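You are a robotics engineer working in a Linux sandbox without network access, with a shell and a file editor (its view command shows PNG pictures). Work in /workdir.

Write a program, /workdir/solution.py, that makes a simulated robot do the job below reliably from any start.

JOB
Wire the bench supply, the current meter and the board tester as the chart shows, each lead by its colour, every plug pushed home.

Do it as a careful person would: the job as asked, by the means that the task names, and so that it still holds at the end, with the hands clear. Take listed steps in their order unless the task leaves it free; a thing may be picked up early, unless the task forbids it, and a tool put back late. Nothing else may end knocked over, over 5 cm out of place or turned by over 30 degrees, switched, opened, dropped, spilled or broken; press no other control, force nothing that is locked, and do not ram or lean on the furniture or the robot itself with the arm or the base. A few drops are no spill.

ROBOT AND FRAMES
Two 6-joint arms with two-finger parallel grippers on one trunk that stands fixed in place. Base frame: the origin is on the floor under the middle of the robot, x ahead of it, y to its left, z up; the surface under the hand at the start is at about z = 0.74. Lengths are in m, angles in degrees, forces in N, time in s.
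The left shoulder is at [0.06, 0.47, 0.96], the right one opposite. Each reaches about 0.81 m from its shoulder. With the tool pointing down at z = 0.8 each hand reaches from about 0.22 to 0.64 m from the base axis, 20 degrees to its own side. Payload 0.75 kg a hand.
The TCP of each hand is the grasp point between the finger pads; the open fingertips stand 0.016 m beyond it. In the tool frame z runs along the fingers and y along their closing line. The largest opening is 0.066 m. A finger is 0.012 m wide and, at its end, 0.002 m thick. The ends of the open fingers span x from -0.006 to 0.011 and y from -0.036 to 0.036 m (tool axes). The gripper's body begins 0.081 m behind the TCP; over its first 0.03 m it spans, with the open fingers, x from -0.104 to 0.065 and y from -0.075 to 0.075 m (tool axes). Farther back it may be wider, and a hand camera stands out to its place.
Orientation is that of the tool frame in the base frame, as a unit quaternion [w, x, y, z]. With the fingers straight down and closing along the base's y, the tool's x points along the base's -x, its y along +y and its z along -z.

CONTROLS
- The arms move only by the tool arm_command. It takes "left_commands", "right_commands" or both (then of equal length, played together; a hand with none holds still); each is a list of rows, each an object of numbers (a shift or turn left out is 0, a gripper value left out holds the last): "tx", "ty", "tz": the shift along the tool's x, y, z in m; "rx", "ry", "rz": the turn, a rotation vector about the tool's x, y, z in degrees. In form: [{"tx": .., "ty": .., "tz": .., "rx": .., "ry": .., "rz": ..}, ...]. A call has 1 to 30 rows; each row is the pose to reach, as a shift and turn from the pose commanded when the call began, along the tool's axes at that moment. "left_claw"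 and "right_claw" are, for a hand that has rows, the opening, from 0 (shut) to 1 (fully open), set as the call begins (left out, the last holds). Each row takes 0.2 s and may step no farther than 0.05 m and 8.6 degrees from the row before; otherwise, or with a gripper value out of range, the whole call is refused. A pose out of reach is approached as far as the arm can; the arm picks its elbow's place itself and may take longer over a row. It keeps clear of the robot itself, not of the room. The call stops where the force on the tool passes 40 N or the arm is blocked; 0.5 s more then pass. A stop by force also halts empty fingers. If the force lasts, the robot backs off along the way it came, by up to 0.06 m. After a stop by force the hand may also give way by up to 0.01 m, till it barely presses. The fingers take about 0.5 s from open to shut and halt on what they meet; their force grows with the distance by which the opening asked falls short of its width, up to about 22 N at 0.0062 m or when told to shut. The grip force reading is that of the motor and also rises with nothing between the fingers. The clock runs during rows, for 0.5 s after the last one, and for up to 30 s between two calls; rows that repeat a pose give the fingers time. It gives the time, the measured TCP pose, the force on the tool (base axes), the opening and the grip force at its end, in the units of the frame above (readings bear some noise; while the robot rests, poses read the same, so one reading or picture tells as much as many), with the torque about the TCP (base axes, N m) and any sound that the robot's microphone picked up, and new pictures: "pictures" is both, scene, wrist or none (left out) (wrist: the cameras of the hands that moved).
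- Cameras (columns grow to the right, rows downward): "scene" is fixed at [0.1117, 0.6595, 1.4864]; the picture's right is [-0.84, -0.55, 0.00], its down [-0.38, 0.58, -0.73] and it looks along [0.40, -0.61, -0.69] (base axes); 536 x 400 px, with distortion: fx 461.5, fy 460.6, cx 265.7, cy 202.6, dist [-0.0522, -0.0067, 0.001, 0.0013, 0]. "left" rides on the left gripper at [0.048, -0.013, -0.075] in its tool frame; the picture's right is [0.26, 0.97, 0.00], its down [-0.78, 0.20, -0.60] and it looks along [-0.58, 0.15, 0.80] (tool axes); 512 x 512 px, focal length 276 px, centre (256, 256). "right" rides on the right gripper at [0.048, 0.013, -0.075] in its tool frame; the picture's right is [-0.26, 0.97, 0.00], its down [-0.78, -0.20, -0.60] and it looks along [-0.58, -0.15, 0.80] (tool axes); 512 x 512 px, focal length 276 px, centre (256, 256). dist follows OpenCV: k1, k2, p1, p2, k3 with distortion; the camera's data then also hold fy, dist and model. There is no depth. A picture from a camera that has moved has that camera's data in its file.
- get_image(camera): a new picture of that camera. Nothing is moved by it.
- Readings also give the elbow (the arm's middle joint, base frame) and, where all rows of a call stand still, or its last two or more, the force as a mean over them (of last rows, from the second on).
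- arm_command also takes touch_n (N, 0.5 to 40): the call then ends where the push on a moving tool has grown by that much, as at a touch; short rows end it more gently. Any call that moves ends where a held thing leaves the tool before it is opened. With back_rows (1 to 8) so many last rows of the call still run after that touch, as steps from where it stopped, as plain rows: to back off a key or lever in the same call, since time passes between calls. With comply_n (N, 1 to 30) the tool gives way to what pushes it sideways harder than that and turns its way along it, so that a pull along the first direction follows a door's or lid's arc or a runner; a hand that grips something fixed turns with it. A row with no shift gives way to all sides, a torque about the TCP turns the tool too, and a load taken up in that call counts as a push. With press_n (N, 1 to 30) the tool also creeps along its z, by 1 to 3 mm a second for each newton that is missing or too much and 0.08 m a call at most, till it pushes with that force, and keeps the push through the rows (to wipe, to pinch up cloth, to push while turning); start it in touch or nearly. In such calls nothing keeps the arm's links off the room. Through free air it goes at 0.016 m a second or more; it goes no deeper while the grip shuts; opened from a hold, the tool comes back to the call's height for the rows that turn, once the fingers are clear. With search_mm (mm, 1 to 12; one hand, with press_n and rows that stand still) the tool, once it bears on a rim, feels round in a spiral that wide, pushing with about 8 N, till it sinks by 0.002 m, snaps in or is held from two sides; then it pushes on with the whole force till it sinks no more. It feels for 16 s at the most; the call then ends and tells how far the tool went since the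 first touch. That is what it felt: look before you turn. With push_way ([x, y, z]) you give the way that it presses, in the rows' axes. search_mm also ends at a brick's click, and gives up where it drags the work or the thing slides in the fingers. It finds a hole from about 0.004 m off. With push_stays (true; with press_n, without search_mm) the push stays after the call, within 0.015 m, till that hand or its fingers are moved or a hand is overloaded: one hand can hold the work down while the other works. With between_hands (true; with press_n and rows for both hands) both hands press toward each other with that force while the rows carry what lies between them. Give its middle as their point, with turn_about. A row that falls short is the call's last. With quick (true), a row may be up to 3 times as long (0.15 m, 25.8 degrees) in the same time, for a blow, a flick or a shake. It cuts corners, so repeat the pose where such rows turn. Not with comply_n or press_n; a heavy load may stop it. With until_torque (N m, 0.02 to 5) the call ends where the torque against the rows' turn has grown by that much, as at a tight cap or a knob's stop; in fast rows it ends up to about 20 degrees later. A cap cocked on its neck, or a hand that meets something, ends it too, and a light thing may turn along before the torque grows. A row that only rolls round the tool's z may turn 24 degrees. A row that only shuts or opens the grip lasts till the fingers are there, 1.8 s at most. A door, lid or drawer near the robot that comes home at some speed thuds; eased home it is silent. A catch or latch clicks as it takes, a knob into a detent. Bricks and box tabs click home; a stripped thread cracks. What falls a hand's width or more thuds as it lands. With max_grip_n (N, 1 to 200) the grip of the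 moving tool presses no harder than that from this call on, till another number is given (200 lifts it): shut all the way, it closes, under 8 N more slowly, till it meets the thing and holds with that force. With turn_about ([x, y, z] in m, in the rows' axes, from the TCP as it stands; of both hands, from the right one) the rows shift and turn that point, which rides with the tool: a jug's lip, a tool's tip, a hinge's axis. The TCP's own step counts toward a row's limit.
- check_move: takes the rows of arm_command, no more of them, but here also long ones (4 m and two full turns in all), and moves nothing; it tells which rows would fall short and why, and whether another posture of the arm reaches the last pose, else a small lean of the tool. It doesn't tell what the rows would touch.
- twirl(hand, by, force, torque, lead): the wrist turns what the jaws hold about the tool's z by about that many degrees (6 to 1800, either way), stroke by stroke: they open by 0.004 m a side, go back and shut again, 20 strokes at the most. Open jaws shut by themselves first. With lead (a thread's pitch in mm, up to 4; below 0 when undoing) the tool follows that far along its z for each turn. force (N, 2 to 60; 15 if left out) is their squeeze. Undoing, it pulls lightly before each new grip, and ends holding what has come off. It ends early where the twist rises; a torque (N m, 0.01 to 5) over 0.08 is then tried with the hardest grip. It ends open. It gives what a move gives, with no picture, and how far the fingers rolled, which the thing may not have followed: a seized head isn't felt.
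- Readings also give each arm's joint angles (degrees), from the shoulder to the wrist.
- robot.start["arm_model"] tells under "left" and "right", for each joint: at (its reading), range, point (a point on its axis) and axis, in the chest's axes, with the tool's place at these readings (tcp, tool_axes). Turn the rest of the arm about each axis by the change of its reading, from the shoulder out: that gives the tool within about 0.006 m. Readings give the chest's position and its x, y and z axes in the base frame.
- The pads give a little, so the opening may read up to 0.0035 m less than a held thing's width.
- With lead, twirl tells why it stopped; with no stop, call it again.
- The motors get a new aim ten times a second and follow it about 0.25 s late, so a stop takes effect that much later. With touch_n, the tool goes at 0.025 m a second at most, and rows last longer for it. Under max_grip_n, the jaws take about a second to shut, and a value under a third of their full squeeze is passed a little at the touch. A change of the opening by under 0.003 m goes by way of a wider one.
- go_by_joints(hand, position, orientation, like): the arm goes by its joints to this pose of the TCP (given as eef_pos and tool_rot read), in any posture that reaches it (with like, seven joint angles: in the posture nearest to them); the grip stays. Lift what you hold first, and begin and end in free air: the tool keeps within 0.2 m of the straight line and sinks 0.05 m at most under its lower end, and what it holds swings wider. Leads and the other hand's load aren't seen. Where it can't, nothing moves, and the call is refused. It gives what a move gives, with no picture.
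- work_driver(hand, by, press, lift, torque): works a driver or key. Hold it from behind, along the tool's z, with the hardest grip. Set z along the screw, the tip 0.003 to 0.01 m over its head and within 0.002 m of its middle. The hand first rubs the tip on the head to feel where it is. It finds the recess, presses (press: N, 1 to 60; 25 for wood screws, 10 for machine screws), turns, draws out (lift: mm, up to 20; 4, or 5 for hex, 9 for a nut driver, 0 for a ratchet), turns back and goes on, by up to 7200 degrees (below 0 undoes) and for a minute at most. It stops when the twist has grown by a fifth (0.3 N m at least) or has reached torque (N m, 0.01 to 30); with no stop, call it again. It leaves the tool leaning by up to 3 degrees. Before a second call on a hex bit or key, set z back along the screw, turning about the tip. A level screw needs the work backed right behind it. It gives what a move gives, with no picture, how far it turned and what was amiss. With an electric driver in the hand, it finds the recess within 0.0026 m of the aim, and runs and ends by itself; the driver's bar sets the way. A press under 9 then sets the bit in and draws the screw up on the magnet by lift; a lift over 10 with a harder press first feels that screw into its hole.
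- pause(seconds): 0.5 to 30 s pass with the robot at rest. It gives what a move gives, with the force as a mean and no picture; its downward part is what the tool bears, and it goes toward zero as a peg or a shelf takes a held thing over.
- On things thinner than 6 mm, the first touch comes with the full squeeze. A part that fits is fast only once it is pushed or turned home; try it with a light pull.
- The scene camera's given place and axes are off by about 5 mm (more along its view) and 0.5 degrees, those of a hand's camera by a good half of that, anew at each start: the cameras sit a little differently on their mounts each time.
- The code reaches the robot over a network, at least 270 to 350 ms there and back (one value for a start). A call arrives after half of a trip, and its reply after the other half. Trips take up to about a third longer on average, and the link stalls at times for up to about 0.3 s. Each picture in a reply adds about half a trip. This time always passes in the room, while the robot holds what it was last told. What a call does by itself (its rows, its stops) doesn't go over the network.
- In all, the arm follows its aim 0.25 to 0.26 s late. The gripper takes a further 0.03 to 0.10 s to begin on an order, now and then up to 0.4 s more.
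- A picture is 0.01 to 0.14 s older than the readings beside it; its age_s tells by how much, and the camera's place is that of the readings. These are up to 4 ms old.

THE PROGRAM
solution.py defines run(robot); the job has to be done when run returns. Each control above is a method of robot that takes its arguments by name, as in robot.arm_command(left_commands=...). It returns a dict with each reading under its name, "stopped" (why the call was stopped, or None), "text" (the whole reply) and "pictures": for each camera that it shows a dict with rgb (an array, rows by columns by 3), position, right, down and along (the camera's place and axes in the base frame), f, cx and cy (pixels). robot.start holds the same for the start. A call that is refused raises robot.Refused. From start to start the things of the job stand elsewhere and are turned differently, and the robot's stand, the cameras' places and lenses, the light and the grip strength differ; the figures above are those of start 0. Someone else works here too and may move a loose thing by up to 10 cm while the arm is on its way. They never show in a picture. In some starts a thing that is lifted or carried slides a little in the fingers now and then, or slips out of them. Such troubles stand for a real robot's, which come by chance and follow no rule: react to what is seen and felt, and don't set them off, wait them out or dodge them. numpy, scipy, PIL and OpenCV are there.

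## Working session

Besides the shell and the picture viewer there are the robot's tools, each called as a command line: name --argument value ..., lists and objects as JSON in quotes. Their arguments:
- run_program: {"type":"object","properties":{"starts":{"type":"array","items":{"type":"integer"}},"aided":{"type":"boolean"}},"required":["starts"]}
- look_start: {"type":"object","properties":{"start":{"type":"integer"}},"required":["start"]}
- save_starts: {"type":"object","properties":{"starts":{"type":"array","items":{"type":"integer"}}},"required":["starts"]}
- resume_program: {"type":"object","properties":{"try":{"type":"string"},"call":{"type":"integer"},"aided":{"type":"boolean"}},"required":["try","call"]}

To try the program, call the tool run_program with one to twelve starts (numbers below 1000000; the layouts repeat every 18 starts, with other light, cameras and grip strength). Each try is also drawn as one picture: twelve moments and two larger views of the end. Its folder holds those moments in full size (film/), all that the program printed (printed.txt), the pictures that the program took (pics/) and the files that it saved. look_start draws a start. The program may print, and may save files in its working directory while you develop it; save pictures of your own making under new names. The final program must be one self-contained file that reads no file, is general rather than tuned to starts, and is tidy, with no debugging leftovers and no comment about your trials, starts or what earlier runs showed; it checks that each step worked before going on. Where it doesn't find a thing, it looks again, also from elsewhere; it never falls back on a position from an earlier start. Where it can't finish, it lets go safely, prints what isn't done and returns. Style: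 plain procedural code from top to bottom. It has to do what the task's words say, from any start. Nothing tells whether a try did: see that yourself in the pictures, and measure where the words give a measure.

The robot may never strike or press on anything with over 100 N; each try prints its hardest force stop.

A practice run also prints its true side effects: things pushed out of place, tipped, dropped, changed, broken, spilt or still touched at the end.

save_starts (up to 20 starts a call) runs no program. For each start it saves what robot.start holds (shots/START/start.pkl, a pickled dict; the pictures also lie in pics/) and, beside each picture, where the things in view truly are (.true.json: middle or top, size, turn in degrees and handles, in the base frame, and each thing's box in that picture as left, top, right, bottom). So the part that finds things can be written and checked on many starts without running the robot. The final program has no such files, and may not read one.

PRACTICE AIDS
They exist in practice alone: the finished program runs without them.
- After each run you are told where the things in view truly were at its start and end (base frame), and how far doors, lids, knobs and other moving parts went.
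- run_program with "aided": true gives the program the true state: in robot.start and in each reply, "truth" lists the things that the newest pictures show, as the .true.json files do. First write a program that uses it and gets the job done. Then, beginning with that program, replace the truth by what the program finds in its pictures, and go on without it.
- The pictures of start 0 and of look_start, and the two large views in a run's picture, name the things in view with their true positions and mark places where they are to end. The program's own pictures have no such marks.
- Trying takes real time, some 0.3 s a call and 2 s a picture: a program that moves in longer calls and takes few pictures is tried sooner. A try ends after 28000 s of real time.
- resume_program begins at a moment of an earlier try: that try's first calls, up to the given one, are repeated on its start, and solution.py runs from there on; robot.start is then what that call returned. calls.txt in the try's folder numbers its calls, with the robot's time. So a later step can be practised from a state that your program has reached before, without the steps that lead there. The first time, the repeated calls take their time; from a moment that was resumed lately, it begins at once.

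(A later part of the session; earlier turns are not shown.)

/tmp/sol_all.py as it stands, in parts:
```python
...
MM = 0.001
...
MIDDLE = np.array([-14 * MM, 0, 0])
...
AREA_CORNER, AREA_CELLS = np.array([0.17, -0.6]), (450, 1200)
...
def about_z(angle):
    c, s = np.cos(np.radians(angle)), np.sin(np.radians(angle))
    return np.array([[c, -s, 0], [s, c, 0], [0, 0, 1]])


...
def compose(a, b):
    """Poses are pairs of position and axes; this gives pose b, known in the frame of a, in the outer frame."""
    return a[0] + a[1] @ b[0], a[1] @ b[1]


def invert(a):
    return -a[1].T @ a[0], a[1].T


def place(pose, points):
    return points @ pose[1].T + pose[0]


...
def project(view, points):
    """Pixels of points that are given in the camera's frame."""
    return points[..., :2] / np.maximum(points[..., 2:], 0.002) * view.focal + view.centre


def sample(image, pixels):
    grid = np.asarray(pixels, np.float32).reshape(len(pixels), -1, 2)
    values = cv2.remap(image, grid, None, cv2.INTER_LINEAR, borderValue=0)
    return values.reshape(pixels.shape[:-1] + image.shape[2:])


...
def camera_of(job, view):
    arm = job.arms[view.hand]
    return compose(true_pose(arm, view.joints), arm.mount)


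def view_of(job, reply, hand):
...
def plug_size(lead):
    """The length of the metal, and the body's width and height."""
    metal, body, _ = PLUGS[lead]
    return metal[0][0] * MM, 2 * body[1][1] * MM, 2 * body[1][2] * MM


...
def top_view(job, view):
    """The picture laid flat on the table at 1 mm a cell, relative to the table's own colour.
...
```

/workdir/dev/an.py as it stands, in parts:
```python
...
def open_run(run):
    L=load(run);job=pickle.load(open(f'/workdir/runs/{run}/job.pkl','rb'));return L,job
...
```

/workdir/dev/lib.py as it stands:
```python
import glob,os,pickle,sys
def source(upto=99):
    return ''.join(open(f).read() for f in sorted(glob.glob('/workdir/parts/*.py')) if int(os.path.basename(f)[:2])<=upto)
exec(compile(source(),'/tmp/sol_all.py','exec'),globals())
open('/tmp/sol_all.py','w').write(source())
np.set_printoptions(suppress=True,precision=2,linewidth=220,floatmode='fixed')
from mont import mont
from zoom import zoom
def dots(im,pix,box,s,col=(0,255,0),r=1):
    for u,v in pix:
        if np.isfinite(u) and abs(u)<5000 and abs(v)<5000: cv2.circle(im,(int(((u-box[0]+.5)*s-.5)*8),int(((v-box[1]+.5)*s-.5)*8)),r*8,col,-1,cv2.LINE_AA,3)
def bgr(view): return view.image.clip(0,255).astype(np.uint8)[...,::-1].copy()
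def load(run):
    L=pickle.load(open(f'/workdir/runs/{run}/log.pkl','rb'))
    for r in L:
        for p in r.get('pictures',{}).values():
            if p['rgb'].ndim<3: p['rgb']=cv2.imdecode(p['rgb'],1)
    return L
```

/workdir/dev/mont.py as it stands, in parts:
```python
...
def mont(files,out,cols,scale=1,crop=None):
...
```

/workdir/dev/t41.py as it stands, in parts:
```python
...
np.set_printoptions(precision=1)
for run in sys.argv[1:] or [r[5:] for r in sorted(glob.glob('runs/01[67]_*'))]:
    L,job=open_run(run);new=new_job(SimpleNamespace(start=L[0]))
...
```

View /workdir/v/a.png

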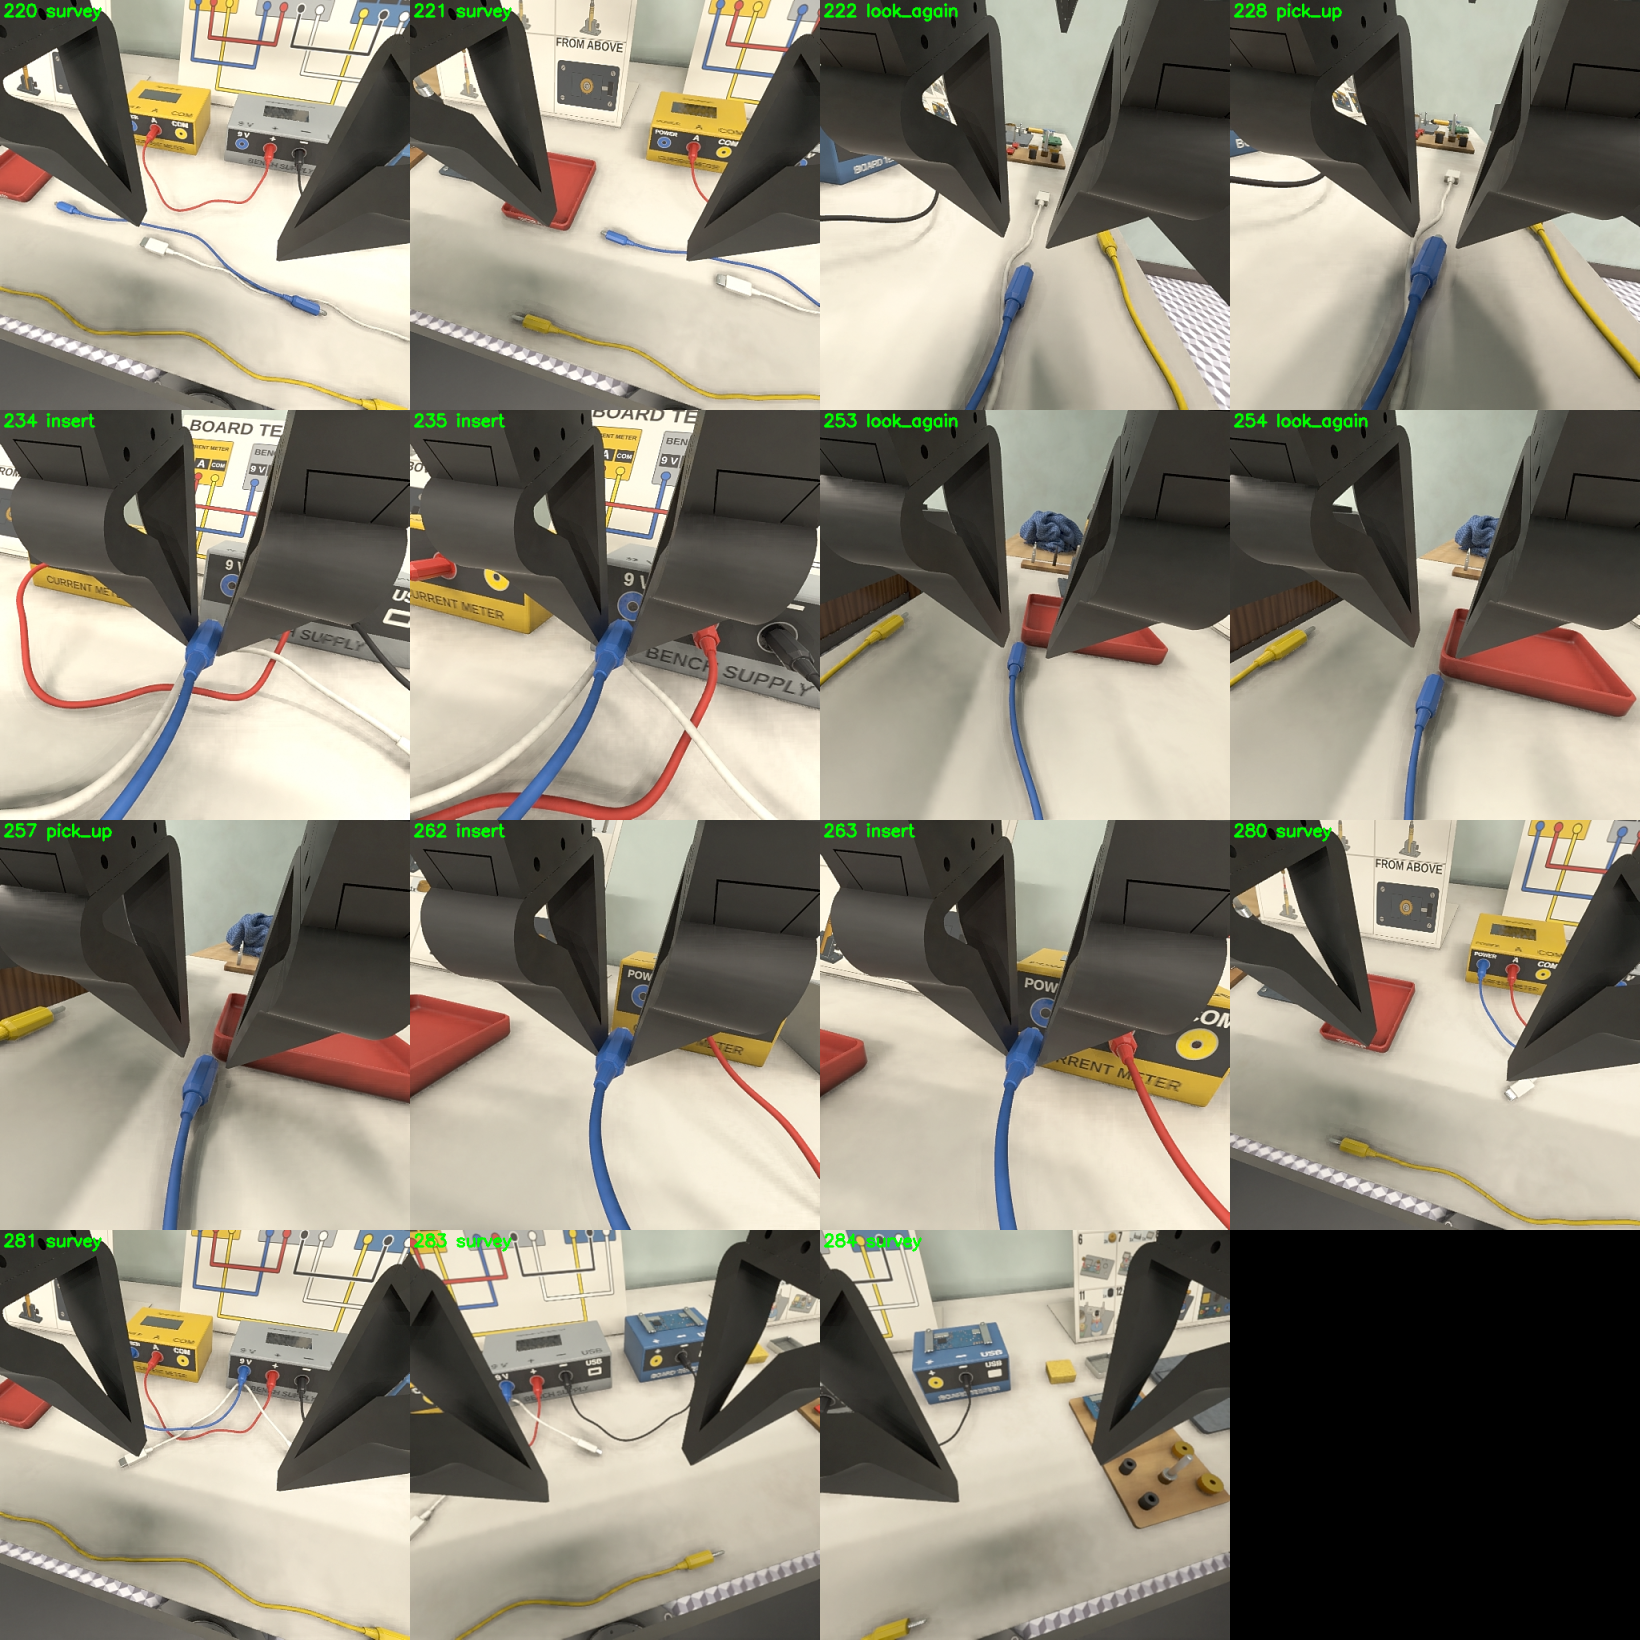

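```bash
cd /workdir; cat dev/t31.py; python3 dev/t31.py 017_start28 545 566; grep -n "force on the tool" runs/017_*/events.txt | cut -c1-120
```

```text
from an import *
L,job=open_run(sys.argv[1]);np.set_printoptions(precision=0)
for i in range(int(sys.argv[2]),int(sys.argv[3])+1):
    r=L[i];h=hand_of(r);q=inverse(h,read_pose(r,h));P=true_pose(job.arms[h],q);k=r['call'][1]
    print(i,'%.0f'%r['time_s'],r['tag'][:8],r['call'][0][:5],len(k.get(h+'_commands',[])),h[0],P[0]/MM,'q',q,'aim-q',r['aim'][h]-q,'F',np.array(r[h+'_ft_force']),'gap %.1f'%(r[h+'_finger_gap']*1000),(r['stopped'] or '')[:30],r.get('heard',''))
545 1494 look_aga arm_c 12 l [352. 218. 807.] q [ 53.  17. 128. -59.  28. 102.] aim-q [ 0. -1.  0. -1. -0.  1.] F [ 4. -6. -6.] gap 20.1  
546 1496 pick_up arm_c 6 l [366. 212. 775.] q [ 51.  24. 126. -69.  24. 109.] aim-q [-0. -0. -1. -1. -0.  1.] F [-4.  3.  4.] gap 20.1  
547 1498 pick_up arm_c 2 l [368. 211. 775.] q [ 51.  24. 126. -70.  23. 111.] aim-q [-0. -0. -1.  0.  0. -0.] F [-4.  4.  3.] gap 20.1  
548 1499 pick_up arm_c 2 l [368. 213. 773.] q [ 51.  24. 126. -69.  23. 110.] aim-q [-0. -1.  0. -1.  0.  1.] F [ 3. -5. -5.] gap 20.1  
549 1500 pick_up arm_c 2 l [367. 215. 773.] q [ 51.  24. 127. -70.  23. 111.] aim-q [ 0. -2. -0.  0.  0. -0.] F [ 3. -6. -5.] gap 20.1  
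550 1501 pick_up arm_c 2 l [366. 213. 774.] q [ 51.  24. 126. -69.  24. 110.] aim-q [-0. -2. -1. -1. -0.  0.] F [ 1. -0. -6.] gap 20.1  
551 1502 pick_up arm_c 1 l [366. 212. 774.] q [ 51.  24. 126. -69.  24. 110.] aim-q [-0. -2. -0. -0. -0.  0.] F [ 2.  0. -6.] gap 20.1  
552 1505 pick_up arm_c 8 l [367. 211. 759.] q [ 51.  27. 126. -76.  23. 117.] aim-q [-0.  0. -1. -0. -0.  0.] F [-7.  7. 11.] gap 20.7  
553 1506 close_on arm_c 4 l [368. 212. 759.] q [ 51.  27. 126. -76.  23. 117.] aim-q [0. 0. 0. 0. 0. 0.] F [0. 0. 0.] gap 18.7 stopped in row 1 (left hand):  
554 1507 take go_by 0 l [367. 212. 759.] q [ 51.  27. 126. -76.  23. 117.] aim-q [-0. -1. -0. -0.  0.  0.] F [-1.  1. -0.] gap 12.2  
555 1509 take arm_c 4 l [367. 212. 759.] q [ 51.  27. 126. -76.  23. 117.] aim-q [-0. -1. -0. -1.  0.  1.] F [-0.  0.  1.] gap 22.2  
556 1511 take arm_c 6 l [361. 212. 799.] q [ 52.  20. 127. -61.  26. 101.] aim-q [ 0. -1.  0. -0.  0.  0.] F [ 5. -5. -7.] gap 22.2  
557 1512 look_aga arm_c 3 l [352. 215. 805.] q [ 53.  18. 128. -59.  27. 101.] aim-q [ 0. -2.  0. -0.  0. -0.] F [ 3. -5. -7.] gap 20.0  
558 1515 pick_up arm_c 6 l [368. 210. 774.] q [ 51.  25. 126. -69.  24. 109.] aim-q [-0. -1. -0. -1. -0.  1.] F [-3.  2.  3.] gap 20.0  
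559 1516 pick_up arm_c 2 l [370. 211. 774.] q [ 51.  25. 126. -70.  23. 111.] aim-q [-0. -1.  0.  1. -0. -1.] F [ 3. -6. -4.] gap 20.0  
560 1518 pick_up arm_c 2 l [368. 212. 773.] q [ 51.  25. 126. -70.  23. 110.] aim-q [ 0. -2.  0.  0.  0. -1.] F [ 5. -4. -7.] gap 20.0  
561 1519 pick_up arm_c 2 l [366. 213. 774.] q [ 51.  24. 126. -69.  24. 110.] aim-q [-0. -2.  0. -0. -0. -0.] F [ 5. -5. -7.] gap 20.0  
562 1520 pick_up arm_c 2 l [368. 211. 775.] q [ 51.  24. 126. -69.  24. 110.] aim-q [-0. -2. -1. -0. -0. -0.] F [ 1. -1. -4.] gap 20.0  
563 1521 pick_up arm_c 1 l [368. 211. 775.] q [ 51.  24. 126. -70.  24. 110.] aim-q [-0. -2. -1.  0. -0. -0.] F [ 0. -1. -6.] gap 20.0  
564 1524 pick_up arm_c 9 l [369. 211. 759.] q [ 51.  27. 126. -77.  22. 118.] aim-q [-0.  0. -1.  0. -0. -1.] F [-7.  6. 13.] gap 20.6  
565 1526 close_on arm_c 4 l [370. 213. 759.] q [ 51.  27. 126. -77.  23. 117.] aim-q [ 0.  0. -1.  0. -0.  0.] F [-6.  6. 10.] gap 11.1  
566 1528 pick_up arm_c 6 l [351. 213. 805.] q [ 53.  18. 128. -59.  27. 101.] aim-q [-0. -2. -0.  0.  0. -0.] F [ 4. -6. -5.] gap 11.1  
runs/017_start2/events.txt:20:57         !  stopped in row 1 (left hand): the force on the tool passed its limit at 40 N
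runs/017_start28/events.txt:193:553         !  stopped in row 1 (left hand): the force on the tool passed its limit at 4
```

```bash
cd /workdir; cat dev/wrap.py; cat dev/build.py
```

```text
# ---- dev wrapper
import pickle as _pickle, traceback as _traceback, time as _time
class _Tap:
    def __init__(s, robot):
        s._r = robot; s.start = robot.start; s.Refused = robot.Refused; s.log = [dict(robot.start, call=('start', {}), tag='')]
    def __getattr__(s, name):
        f = getattr(s._r, name)
        def g(**kw):
            if len(s.log) > 1 and _JOB: s.log[-1]['aim'] = {h: a.aim.copy() for h, a in _JOB[0].arms.items()}
            try: r = f(**kw)
            except s.Refused as e:
                _EV.append(f'{len(s.log)} REFUSED {name} {e}'); raise
            e = dict(r, call=(name, kw), tag=_STACK[-1] if _STACK else '')
            e['pictures'] = {k: dict(p, rgb=cv2.imencode('.png', p['rgb'])[1]) for k, p in r.get('pictures', {}).items()}
            if e['pictures'] and _JOB: e['state'] = _pickle.dumps(SimpleNamespace(arms=_JOB[0].arms, boxes=_JOB[0].boxes, table=_JOB[0].table, filled=_JOB[0].filled, lying=_JOB[0].lying, mistaken=_JOB[0].mistaken, snapped=_JOB[0].snapped))
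            if r.get('stopped') or r.get('heard'): _EV.append(f"{len(s.log)} {'  '*len(_STACK)}! {r.get('heard') or ''} {r.get('stopped') or ''}")
            s.log.append(e)
            return r
        return g
_JOB, _EV, _STACK, _TAP, _FITS = [], [], [], [], []
def _fmt(x):
    if isinstance(x, tuple) and len(x) == 2 and isinstance(x[1], np.ndarray) and x[1].shape == (3, 3):
        return '(%.1f,%.1f,%.1f h%.0f t%.0f%s)' % (*(x[0] / MM), heading(x[1]), np.degrees(np.arcsin(np.clip(x[1][2, 0], -1, 1))), ' EDGE' * on_edge(x))
    if isinstance(x, (float, np.floating)): return '%.1f' % (x / MM)
    if isinstance(x, tuple) and isinstance(x[0], str): return '-'.join(x)
    if isinstance(x, list): return '[' + ' '.join(map(_fmt, x)) + ']'
    if isinstance(x, SimpleNamespace) and hasattr(x, 'grip'):
        return '%s p%.0f r%.0f %s' % (x.hand, np.degrees(np.arcsin(x.grip[1][0, 2])), np.degrees(np.arcsin(x.grip[1][2, 1])), 'direct' if x.direct else 'FETCH')
    if isinstance(x, (SimpleNamespace, np.ndarray)): return ''
    return str(x)
def _trace(name, args=(), extra=None, quiet=False):
    f = globals()[name]
    def g(*a, **k):
        if quiet and _STACK[-1:] != ['take']: return f(*a, **k)
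        n, at, nf = len(_TAP[0].log), len(_EV), len(_FITS)
        head = f"{n} {'  '*len(_STACK)}{name} {' '.join(_fmt(a[i]) for i in args)}"
        _EV.append(head); _STACK.append(name)
        before = a[0].arms[a[1]].held if name == 'measure_held' else None
        try: r = f(*a, **k)
        finally: _STACK.pop()
        fits = ' '.join('%d/%.2f' % x for x in _FITS[nf:][-4:]) if name in ('look_again', 'pick_up', 'measure_held', 'inspect') else ''
        _EV[at] = f"{head} -> {_fmt(r)} {fits} {extra(a, before) if extra else ''}"
        return r
    globals()[name] = g
def _held(a, before):
    m = compose(invert(shifted(before, PINCH)), shifted(a[0].arms[a[1]].held, PINCH))
    return f"{(m[0] / MM).round(1)} {turn_between(np.eye(3), m[1]).round(1)}"
_fit_plug = fit_plug
def fit_plug(*a, **k):
    r = _fit_plug(*a, **k); _FITS.append((r.count, r.share)); return r
for _n, _a in (('learn_arm', (1,)), ('look_again', (3,)), ('pick_up', ()), ('nudge', (2,)), ('take', (1,)), ('clear_apron', (1,)), ('push', ()), ('insert', ()), ('inspect', (2,)),
               ('grip_seated', ()), ('make_fast', (2,)), ('plug_in', (1,))): _trace(_n, _a)
_trace('survey', (1,), lambda a, _: ' '.join(_fmt(a[0].lying[l]) for l in a[1]))
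_trace('measure_held', (), _held)
_trace('put_down', (), lambda a, _: _fmt(a[0].lying[a[2][0]][-1:]))
_trace('close_on', (), lambda a, _: 'gap %.1f off %s' % (gap_now(a[0], a[1]) / MM, ((compose(invert(a[3]), pose_now(a[0], a[1]))[0] - a[4][0]) / MM).round(1)))
_trace('direct_grip', quiet=True); _trace('lifting_grip', quiet=True)
def _moan(name):
    f = globals()[name]
    def g(*a, **k):
        r = f(*a, **k)
        if not r: _EV.append(f"{len(_TAP[0].log)} {'  '*len(_STACK)}! {name} failed {_fmt(a[2]) if name == 'arrived' else ''} at {_fmt(pose_now(a[0], a[1]))}")
        return r
    globals()[name] = g
_moan('route'); _moan('arrived')
_run, _new_job = run, new_job
def new_job(robot):
    _JOB[:] = [_new_job(robot)]
    return _JOB[0]
def run(robot):
    tap = _Tap(robot); _TAP[:] = [tap]
    try:
        _run(tap)
    except Exception:
        print(_traceback.format_exc()[-1500:])
    finally:
        open('events.txt', 'w').write('\n'.join(_EV) + '\n')
        if _JOB: tap.log[-1]['aim'] = {h: a.aim.copy() for h, a in _JOB[0].arms.items()}
        _pickle.dump(tap.log, open('log.pkl', 'wb'))
        if _JOB:
            print('snapped', len(_JOB[0].snapped), 'calls', len(tap.log), 'cpu', round(_time.process_time()))
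            _JOB[0].robot = _JOB[0].reply = None; _pickle.dump(_JOB[0], open('job.pkl', 'wb'))
"""build.py [final | script.py]: writes solution.py"""
import glob,sys
s=''.join(open(f).read() for f in sorted(glob.glob('/workdir/parts/*.py')))
if sys.argv[1:]!=['final']:
    for f in sys.argv[1:]: s+='\n\n'+open(f).read()
    s+=open('/workdir/dev/wrap.py').read()
compile(s,'solution.py','exec')
open('/workdir/solution.py','w').write(s)
```

```bash
cd /workdir; cat > dev/t42.py <<'E'
"""how much lies beside each plug that was about to be picked up"""
from an import *
import re
def crowd(job,lead,plug):
    w=plug_size(lead)[1]/2
    pts=np.array([[[(x*MM,s*(w+y*MM),0) for y in (2.5,3.5,4.5,5.5)] for x in range(-20,-3,2)] for s in(-1,1)])
    cells=np.round((place(plug,pts)[...,:2]-AREA_CORNER)/MM).astype(int)
    return job.clutter[cells[...,0],cells[...,1]].max(axis=2).mean(axis=1)
out=[]
for run in sys.argv[1:] or [r[5:] for r in sorted(glob.glob('runs/01[67]_*'))]:
    L,job=open_run(run);T=open(f'runs/{run}/events.txt').read().split('\n');lead=None
    for k,l in enumerate(T):
        w=l.split()
        if len(w)>2 and w[1] in('take','plug_in'): lead=w[2].split('-')[0]
        if len(w)>2 and w[1]=='pick_up':
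            i=int(w[0])-1;r=L[i]
            if not r.get('pictures') or 'state' not in r: continue
            m=re.search(r'-> \(([-\d.]+),([-\d.]+),([-\d.]+) h(-?\d+)',T[k-1])
            if not m: continue
            st=pickle.loads(r['state']);job.__dict__.update(vars(st));h=list(r['pictures'])[0]
            plug=np.array([float(m[j]) for j in(1,2,3)])*MM,about_z(float(m[4]))
            v=view_of(job,r,h);job.clutter[:]=0;top_view(job,v);c=crowd(job,lead,plug)
            p=project(v,place(invert(camera_of(job,v)),place(plug,MIDDLE))).astype(int)
            im=cv2.getRectSubPix(bgr(v),(150,150),(float(p[0]),float(p[1])))[::-1,::-1].copy()
            im=cv2.resize(im,None,fx=1.3,fy=1.3);cv2.putText(im,f'{run[9:]}:{i} {c[0]:.2f} {c[1]:.2f}',(2,14),0,.5,(0,160,0),2)
            out.append((c.max(),im))
out.sort(key=lambda o:-o[0]);print(len(out),np.array([o[0] for o in out]).round(2))
mont([o[1] for o in out[:48]],'v/a.png',8,1)
E
python3 dev/t42.py
```

```text
209 [1.90 1.88 1.71 1.68 1.61 1.45 1.32 1.22 1.20 1.16 1.13 1.11 1.10 1.09 1.06 1.03 1.02 1.02 1.02 1.02 1.01 1.00 1.00 1.00 1.00 1.00 1.00 1.00 1.00 1.00 1.00 1.00 1.00 1.00 1.00 1.00 1.00 1.00 1.00 1.00 1.00 1.00 1.00
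 1.00 1.00 1.00 1.00 1.00 1.00 1.00 1.00 1.00 1.00 1.00 1.00 1.00 1.00 1.00 1.00 1.00 1.00 0.98 0.98 0.98 0.96 0.95 0.95 0.92 0.89 0.89 0.86 0.85 0.78 0.78 0.74 0.72 0.70 0.68 0.67 0.66 0.65 0.65 0.65 0.64 0.63 0.62
 0.60 0.59 0.58 0.57 0.56 0.56 0.55 0.50 0.44 0.42 0.40 0.39 0.39 0.39 0.38 0.37 0.37 0.34 0.34 0.26 0.24 0.24 0.21 0.19 0.18 0.17 0.17 0.16 0.15 0.15 0.15 0.14 0.13 0.13 0.11 0.10 0.10 0.10 0.09 0.09 0.09 0.08 0.08
 0.07 0.07 0.07 0.06 0.06 0.05 0.05 0.05 0.05 0.05 0.05 0.04 0.04 0.03 0.03 0.03 0.03 0.03 0.03 0.02 0.02 0.02 0.02 0.02 0.02 0.02 0.02 0.02 0.02 0.01 0.01 0.01 0.01 0.01 0.01 0.00 0.00 0.00 0.00 0.00 0.00 0.00 0.00
 0.00 0.00 0.00 0.00 0.00 0.00 0.00 0.00 0.00 0.00 0.00 0.00 0.00 0.00 0.00 0.00 0.00 0.00 0.00 0.00 0.00 0.00 0.00 0.00 0.00 0.00 0.00 0.00 0.00 0.00 0.00 0.00 0.00 0.00 0.00 0.00 0.00]
```

View /workdir/v/a.png

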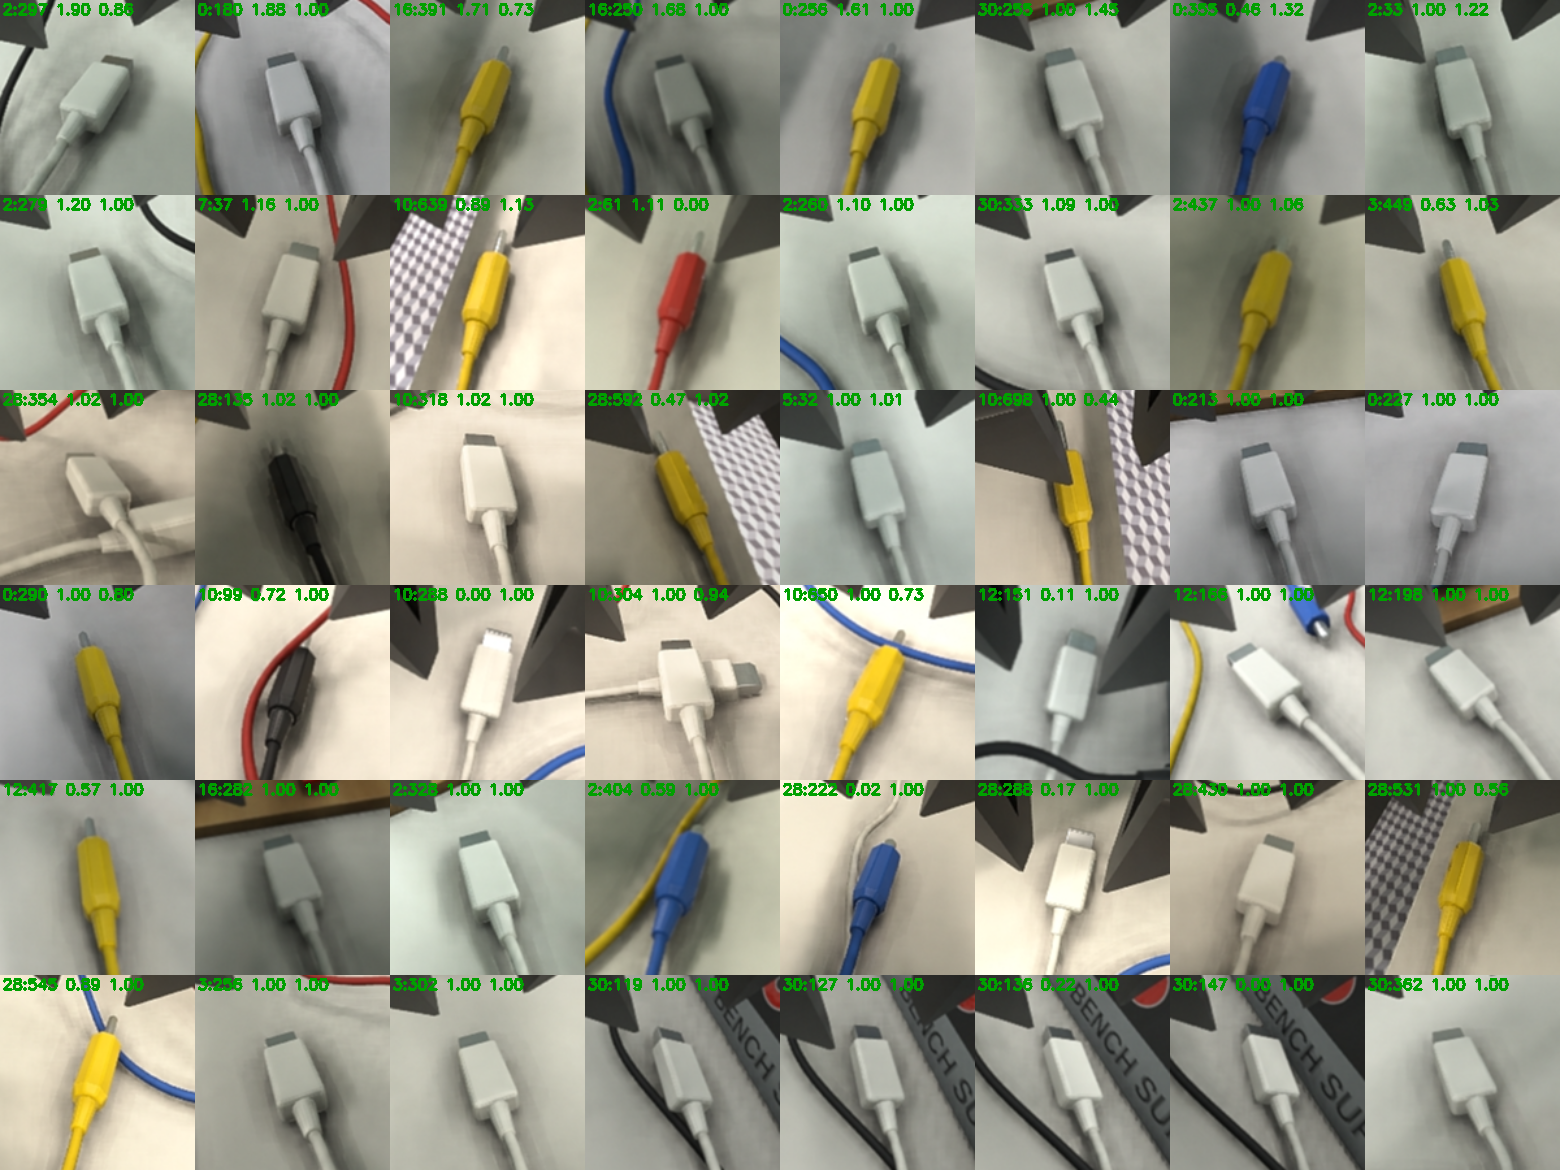

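```bash
cd /workdir; python3 - <<'E'
s=open('dev/t42.py').read()
a=s.index('def crowd');b=s.index('out=[]')
s=s[:a]+'''def crowd(job,view,lead,plug):
    _,width,height=plug_size(lead)
    pts=np.array([[(x*MM,s*(width/2+y*MM),2*MM-height/2) for y in np.arange(1.5,9,0.5)] for s in(-1,1) for x in range(-19,-4)])
    px=project(view,place(compose(invert(camera_of(job,view)),plug),pts))
    shade=np.log(cv2.blur(sample(view.image,px),(2,3))+8)
    drop=(np.maximum.accumulate(shade,axis=1)-shade).max(axis=1).max(axis=1)
    rise=(shade[:,-1]-shade[:,2]).max(axis=1)
    ok=sample(view.clear,px).min(axis=1)>1
    return np.array([np.percentile((drop*ok).reshape(2,-1),60,axis=1).max(),np.percentile((rise*ok).reshape(2,-1),60,axis=1).max()])
'''+s[b:]
s=s.replace("job.clutter[:]=0;top_view(job,v);c=crowd(job,lead,plug)","c=crowd(job,v,lead,plug)")
s=s.replace("out.append((c.max(),im))","out.append((c,im))")
s=s[:s.index("out.sort(")]+'''pickle.dump(out,open('/tmp/crowd.pkl','wb'))
A=sorted(out,key=lambda o:-o[0][0]);B=sorted(out,key=lambda o:-o[0][1]);print(np.array([o[0][0] for o in A]).round(2),np.array([o[0][1] for o in B]).round(2))
mont([o[1] for o in A[:32]+B[:16]],'v/a.png',8,1)
'''
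open('dev/t42.py','w').write(s)
E
python3 dev/t42.py
```

```text
[1.70 1.58 1.41 1.22 1.02 1.01 0.96 0.85 0.68 0.67 0.53 0.51 0.49 0.48 0.41 0.33 0.32 0.32 0.30 0.26 0.26 0.25 0.21 0.19 0.19 0.18 0.17 0.15 0.13 0.11 0.11 0.11 0.11 0.10 0.10 0.10 0.09 0.09 0.09 0.08 0.08 0.08 0.08
 0.08 0.07 0.07 0.07 0.07 0.07 0.07 0.07 0.06 0.06 0.06 0.06 0.06 0.06 0.06 0.06 0.06 0.06 0.06 0.06 0.06 0.06 0.06 0.05 0.05 0.05 0.05 0.05 0.05 0.05 0.05 0.05 0.05 0.05 0.05 0.05 0.05 0.05 0.05 0.05 0.05 0.05 0.05
 0.04 0.04 0.04 0.04 0.04 0.04 0.04 0.04 0.04 0.04 0.04 0.04 0.04 0.04 0.04 0.04 0.03 0.03 0.03 0.03 0.03 0.03 0.03 0.03 0.03 0.03 0.03 0.03 0.03 0.03 0.03 0.03 0.03 0.03 0.03 0.02 0.02 0.02 0.02 0.02 0.02 0.02 0.02
 0.02 0.02 0.02 0.02 0.02 0.02 0.02 0.02 0.02 0.02 0.02 0.02 0.01 0.01 0.01 0.01 0.01 0.01 0.01 0.01 0.01 0.01 0.01 0.01 0.01 0.01 0.01 0.01 0.01 0.01 0.01 0.01 0.01 0.01 0.01 0.01 0.00 0.00 0.00 0.00 0.00 0.00 0.00
 0.00 0.00 0.00 0.00 0.00 0.00 0.00 0.00 0.00 0.00 0.00 0.00 0.00 0.00 0.00 0.00 0.00 0.00 0.00 0.00 0.00 0.00 0.00 0.00 0.00 0.00 0.00 0.00 0.00 0.00 0.00 0.00 0.00 0.00 0.00 0.00 0.00] [1.45 1.34 1.19 1.19 1.07 1.07 0.92 0.87 0.85 0.82 0.82 0.77 0.76 0.76 0.75 0.75 0.73 0.70 0.68 0.67 0.67 0.67 0.67 0.67 0.66 0.66 0.65 0.63 0.63 0.61 0.61 0.60 0.60 0.60 0.60 0.59 0.58 0.58 0.58 0.58 0.56 0.56 0.56
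 0.56 0.55 0.55 0.53 0.53 0.52 0.52 0.51 0.51 0.50 0.49 0.49 0.49 0.49 0.48 0.48 0.48 0.47 0.46 0.45 0.45 0.45 0.45 0.44 0.42 0.42 0.41 0.41 0.41 0.41 0.40 0.40 0.40 0.40 0.40 0.40 0.40 0.39 0.39 0.38 0.38 0.38 0.38
 0.38 0.38 0.38 0.37 0.37 0.37 0.37 0.37 0.37 0.37 0.36 0.36 0.36 0.35 0.35 0.35 0.35 0.34 0.34 0.34 0.34 0.34 0.34 0.34 0.34 0.33 0.33 0.33 0.33 0.33 0.33 0.33 0.33 0.33 0.33 0.33 0.33 0.32 0.32 0.32 0.32 0.32 0.32
 0.31 0.31 0.31 0.31 0.31 0.31 0.31 0.31 0.31 0.30 0.30 0.30 0.30 0.29 0.29 0.29 0.29 0.29 0.29 0.29 0.29 0.29 0.28 0.28 0.28 0.28 0.28 0.28 0.27 0.27 0.27 0.27 0.27 0.27 0.27 0.26 0.26 0.26 0.26 0.26 0.26 0.26 0.25
 0.25 0.25 0.25 0.25 0.25 0.25 0.25 0.24 0.24 0.24 0.24 0.24 0.23 0.23 0.23 0.23 0.23 0.23 0.22 0.22 0.22 0.22 0.21 0.21 0.21 0.20 0.20 0.20 0.20 0.19 0.19 0.19 0.18 0.16 0.15 0.11 0.11]
```

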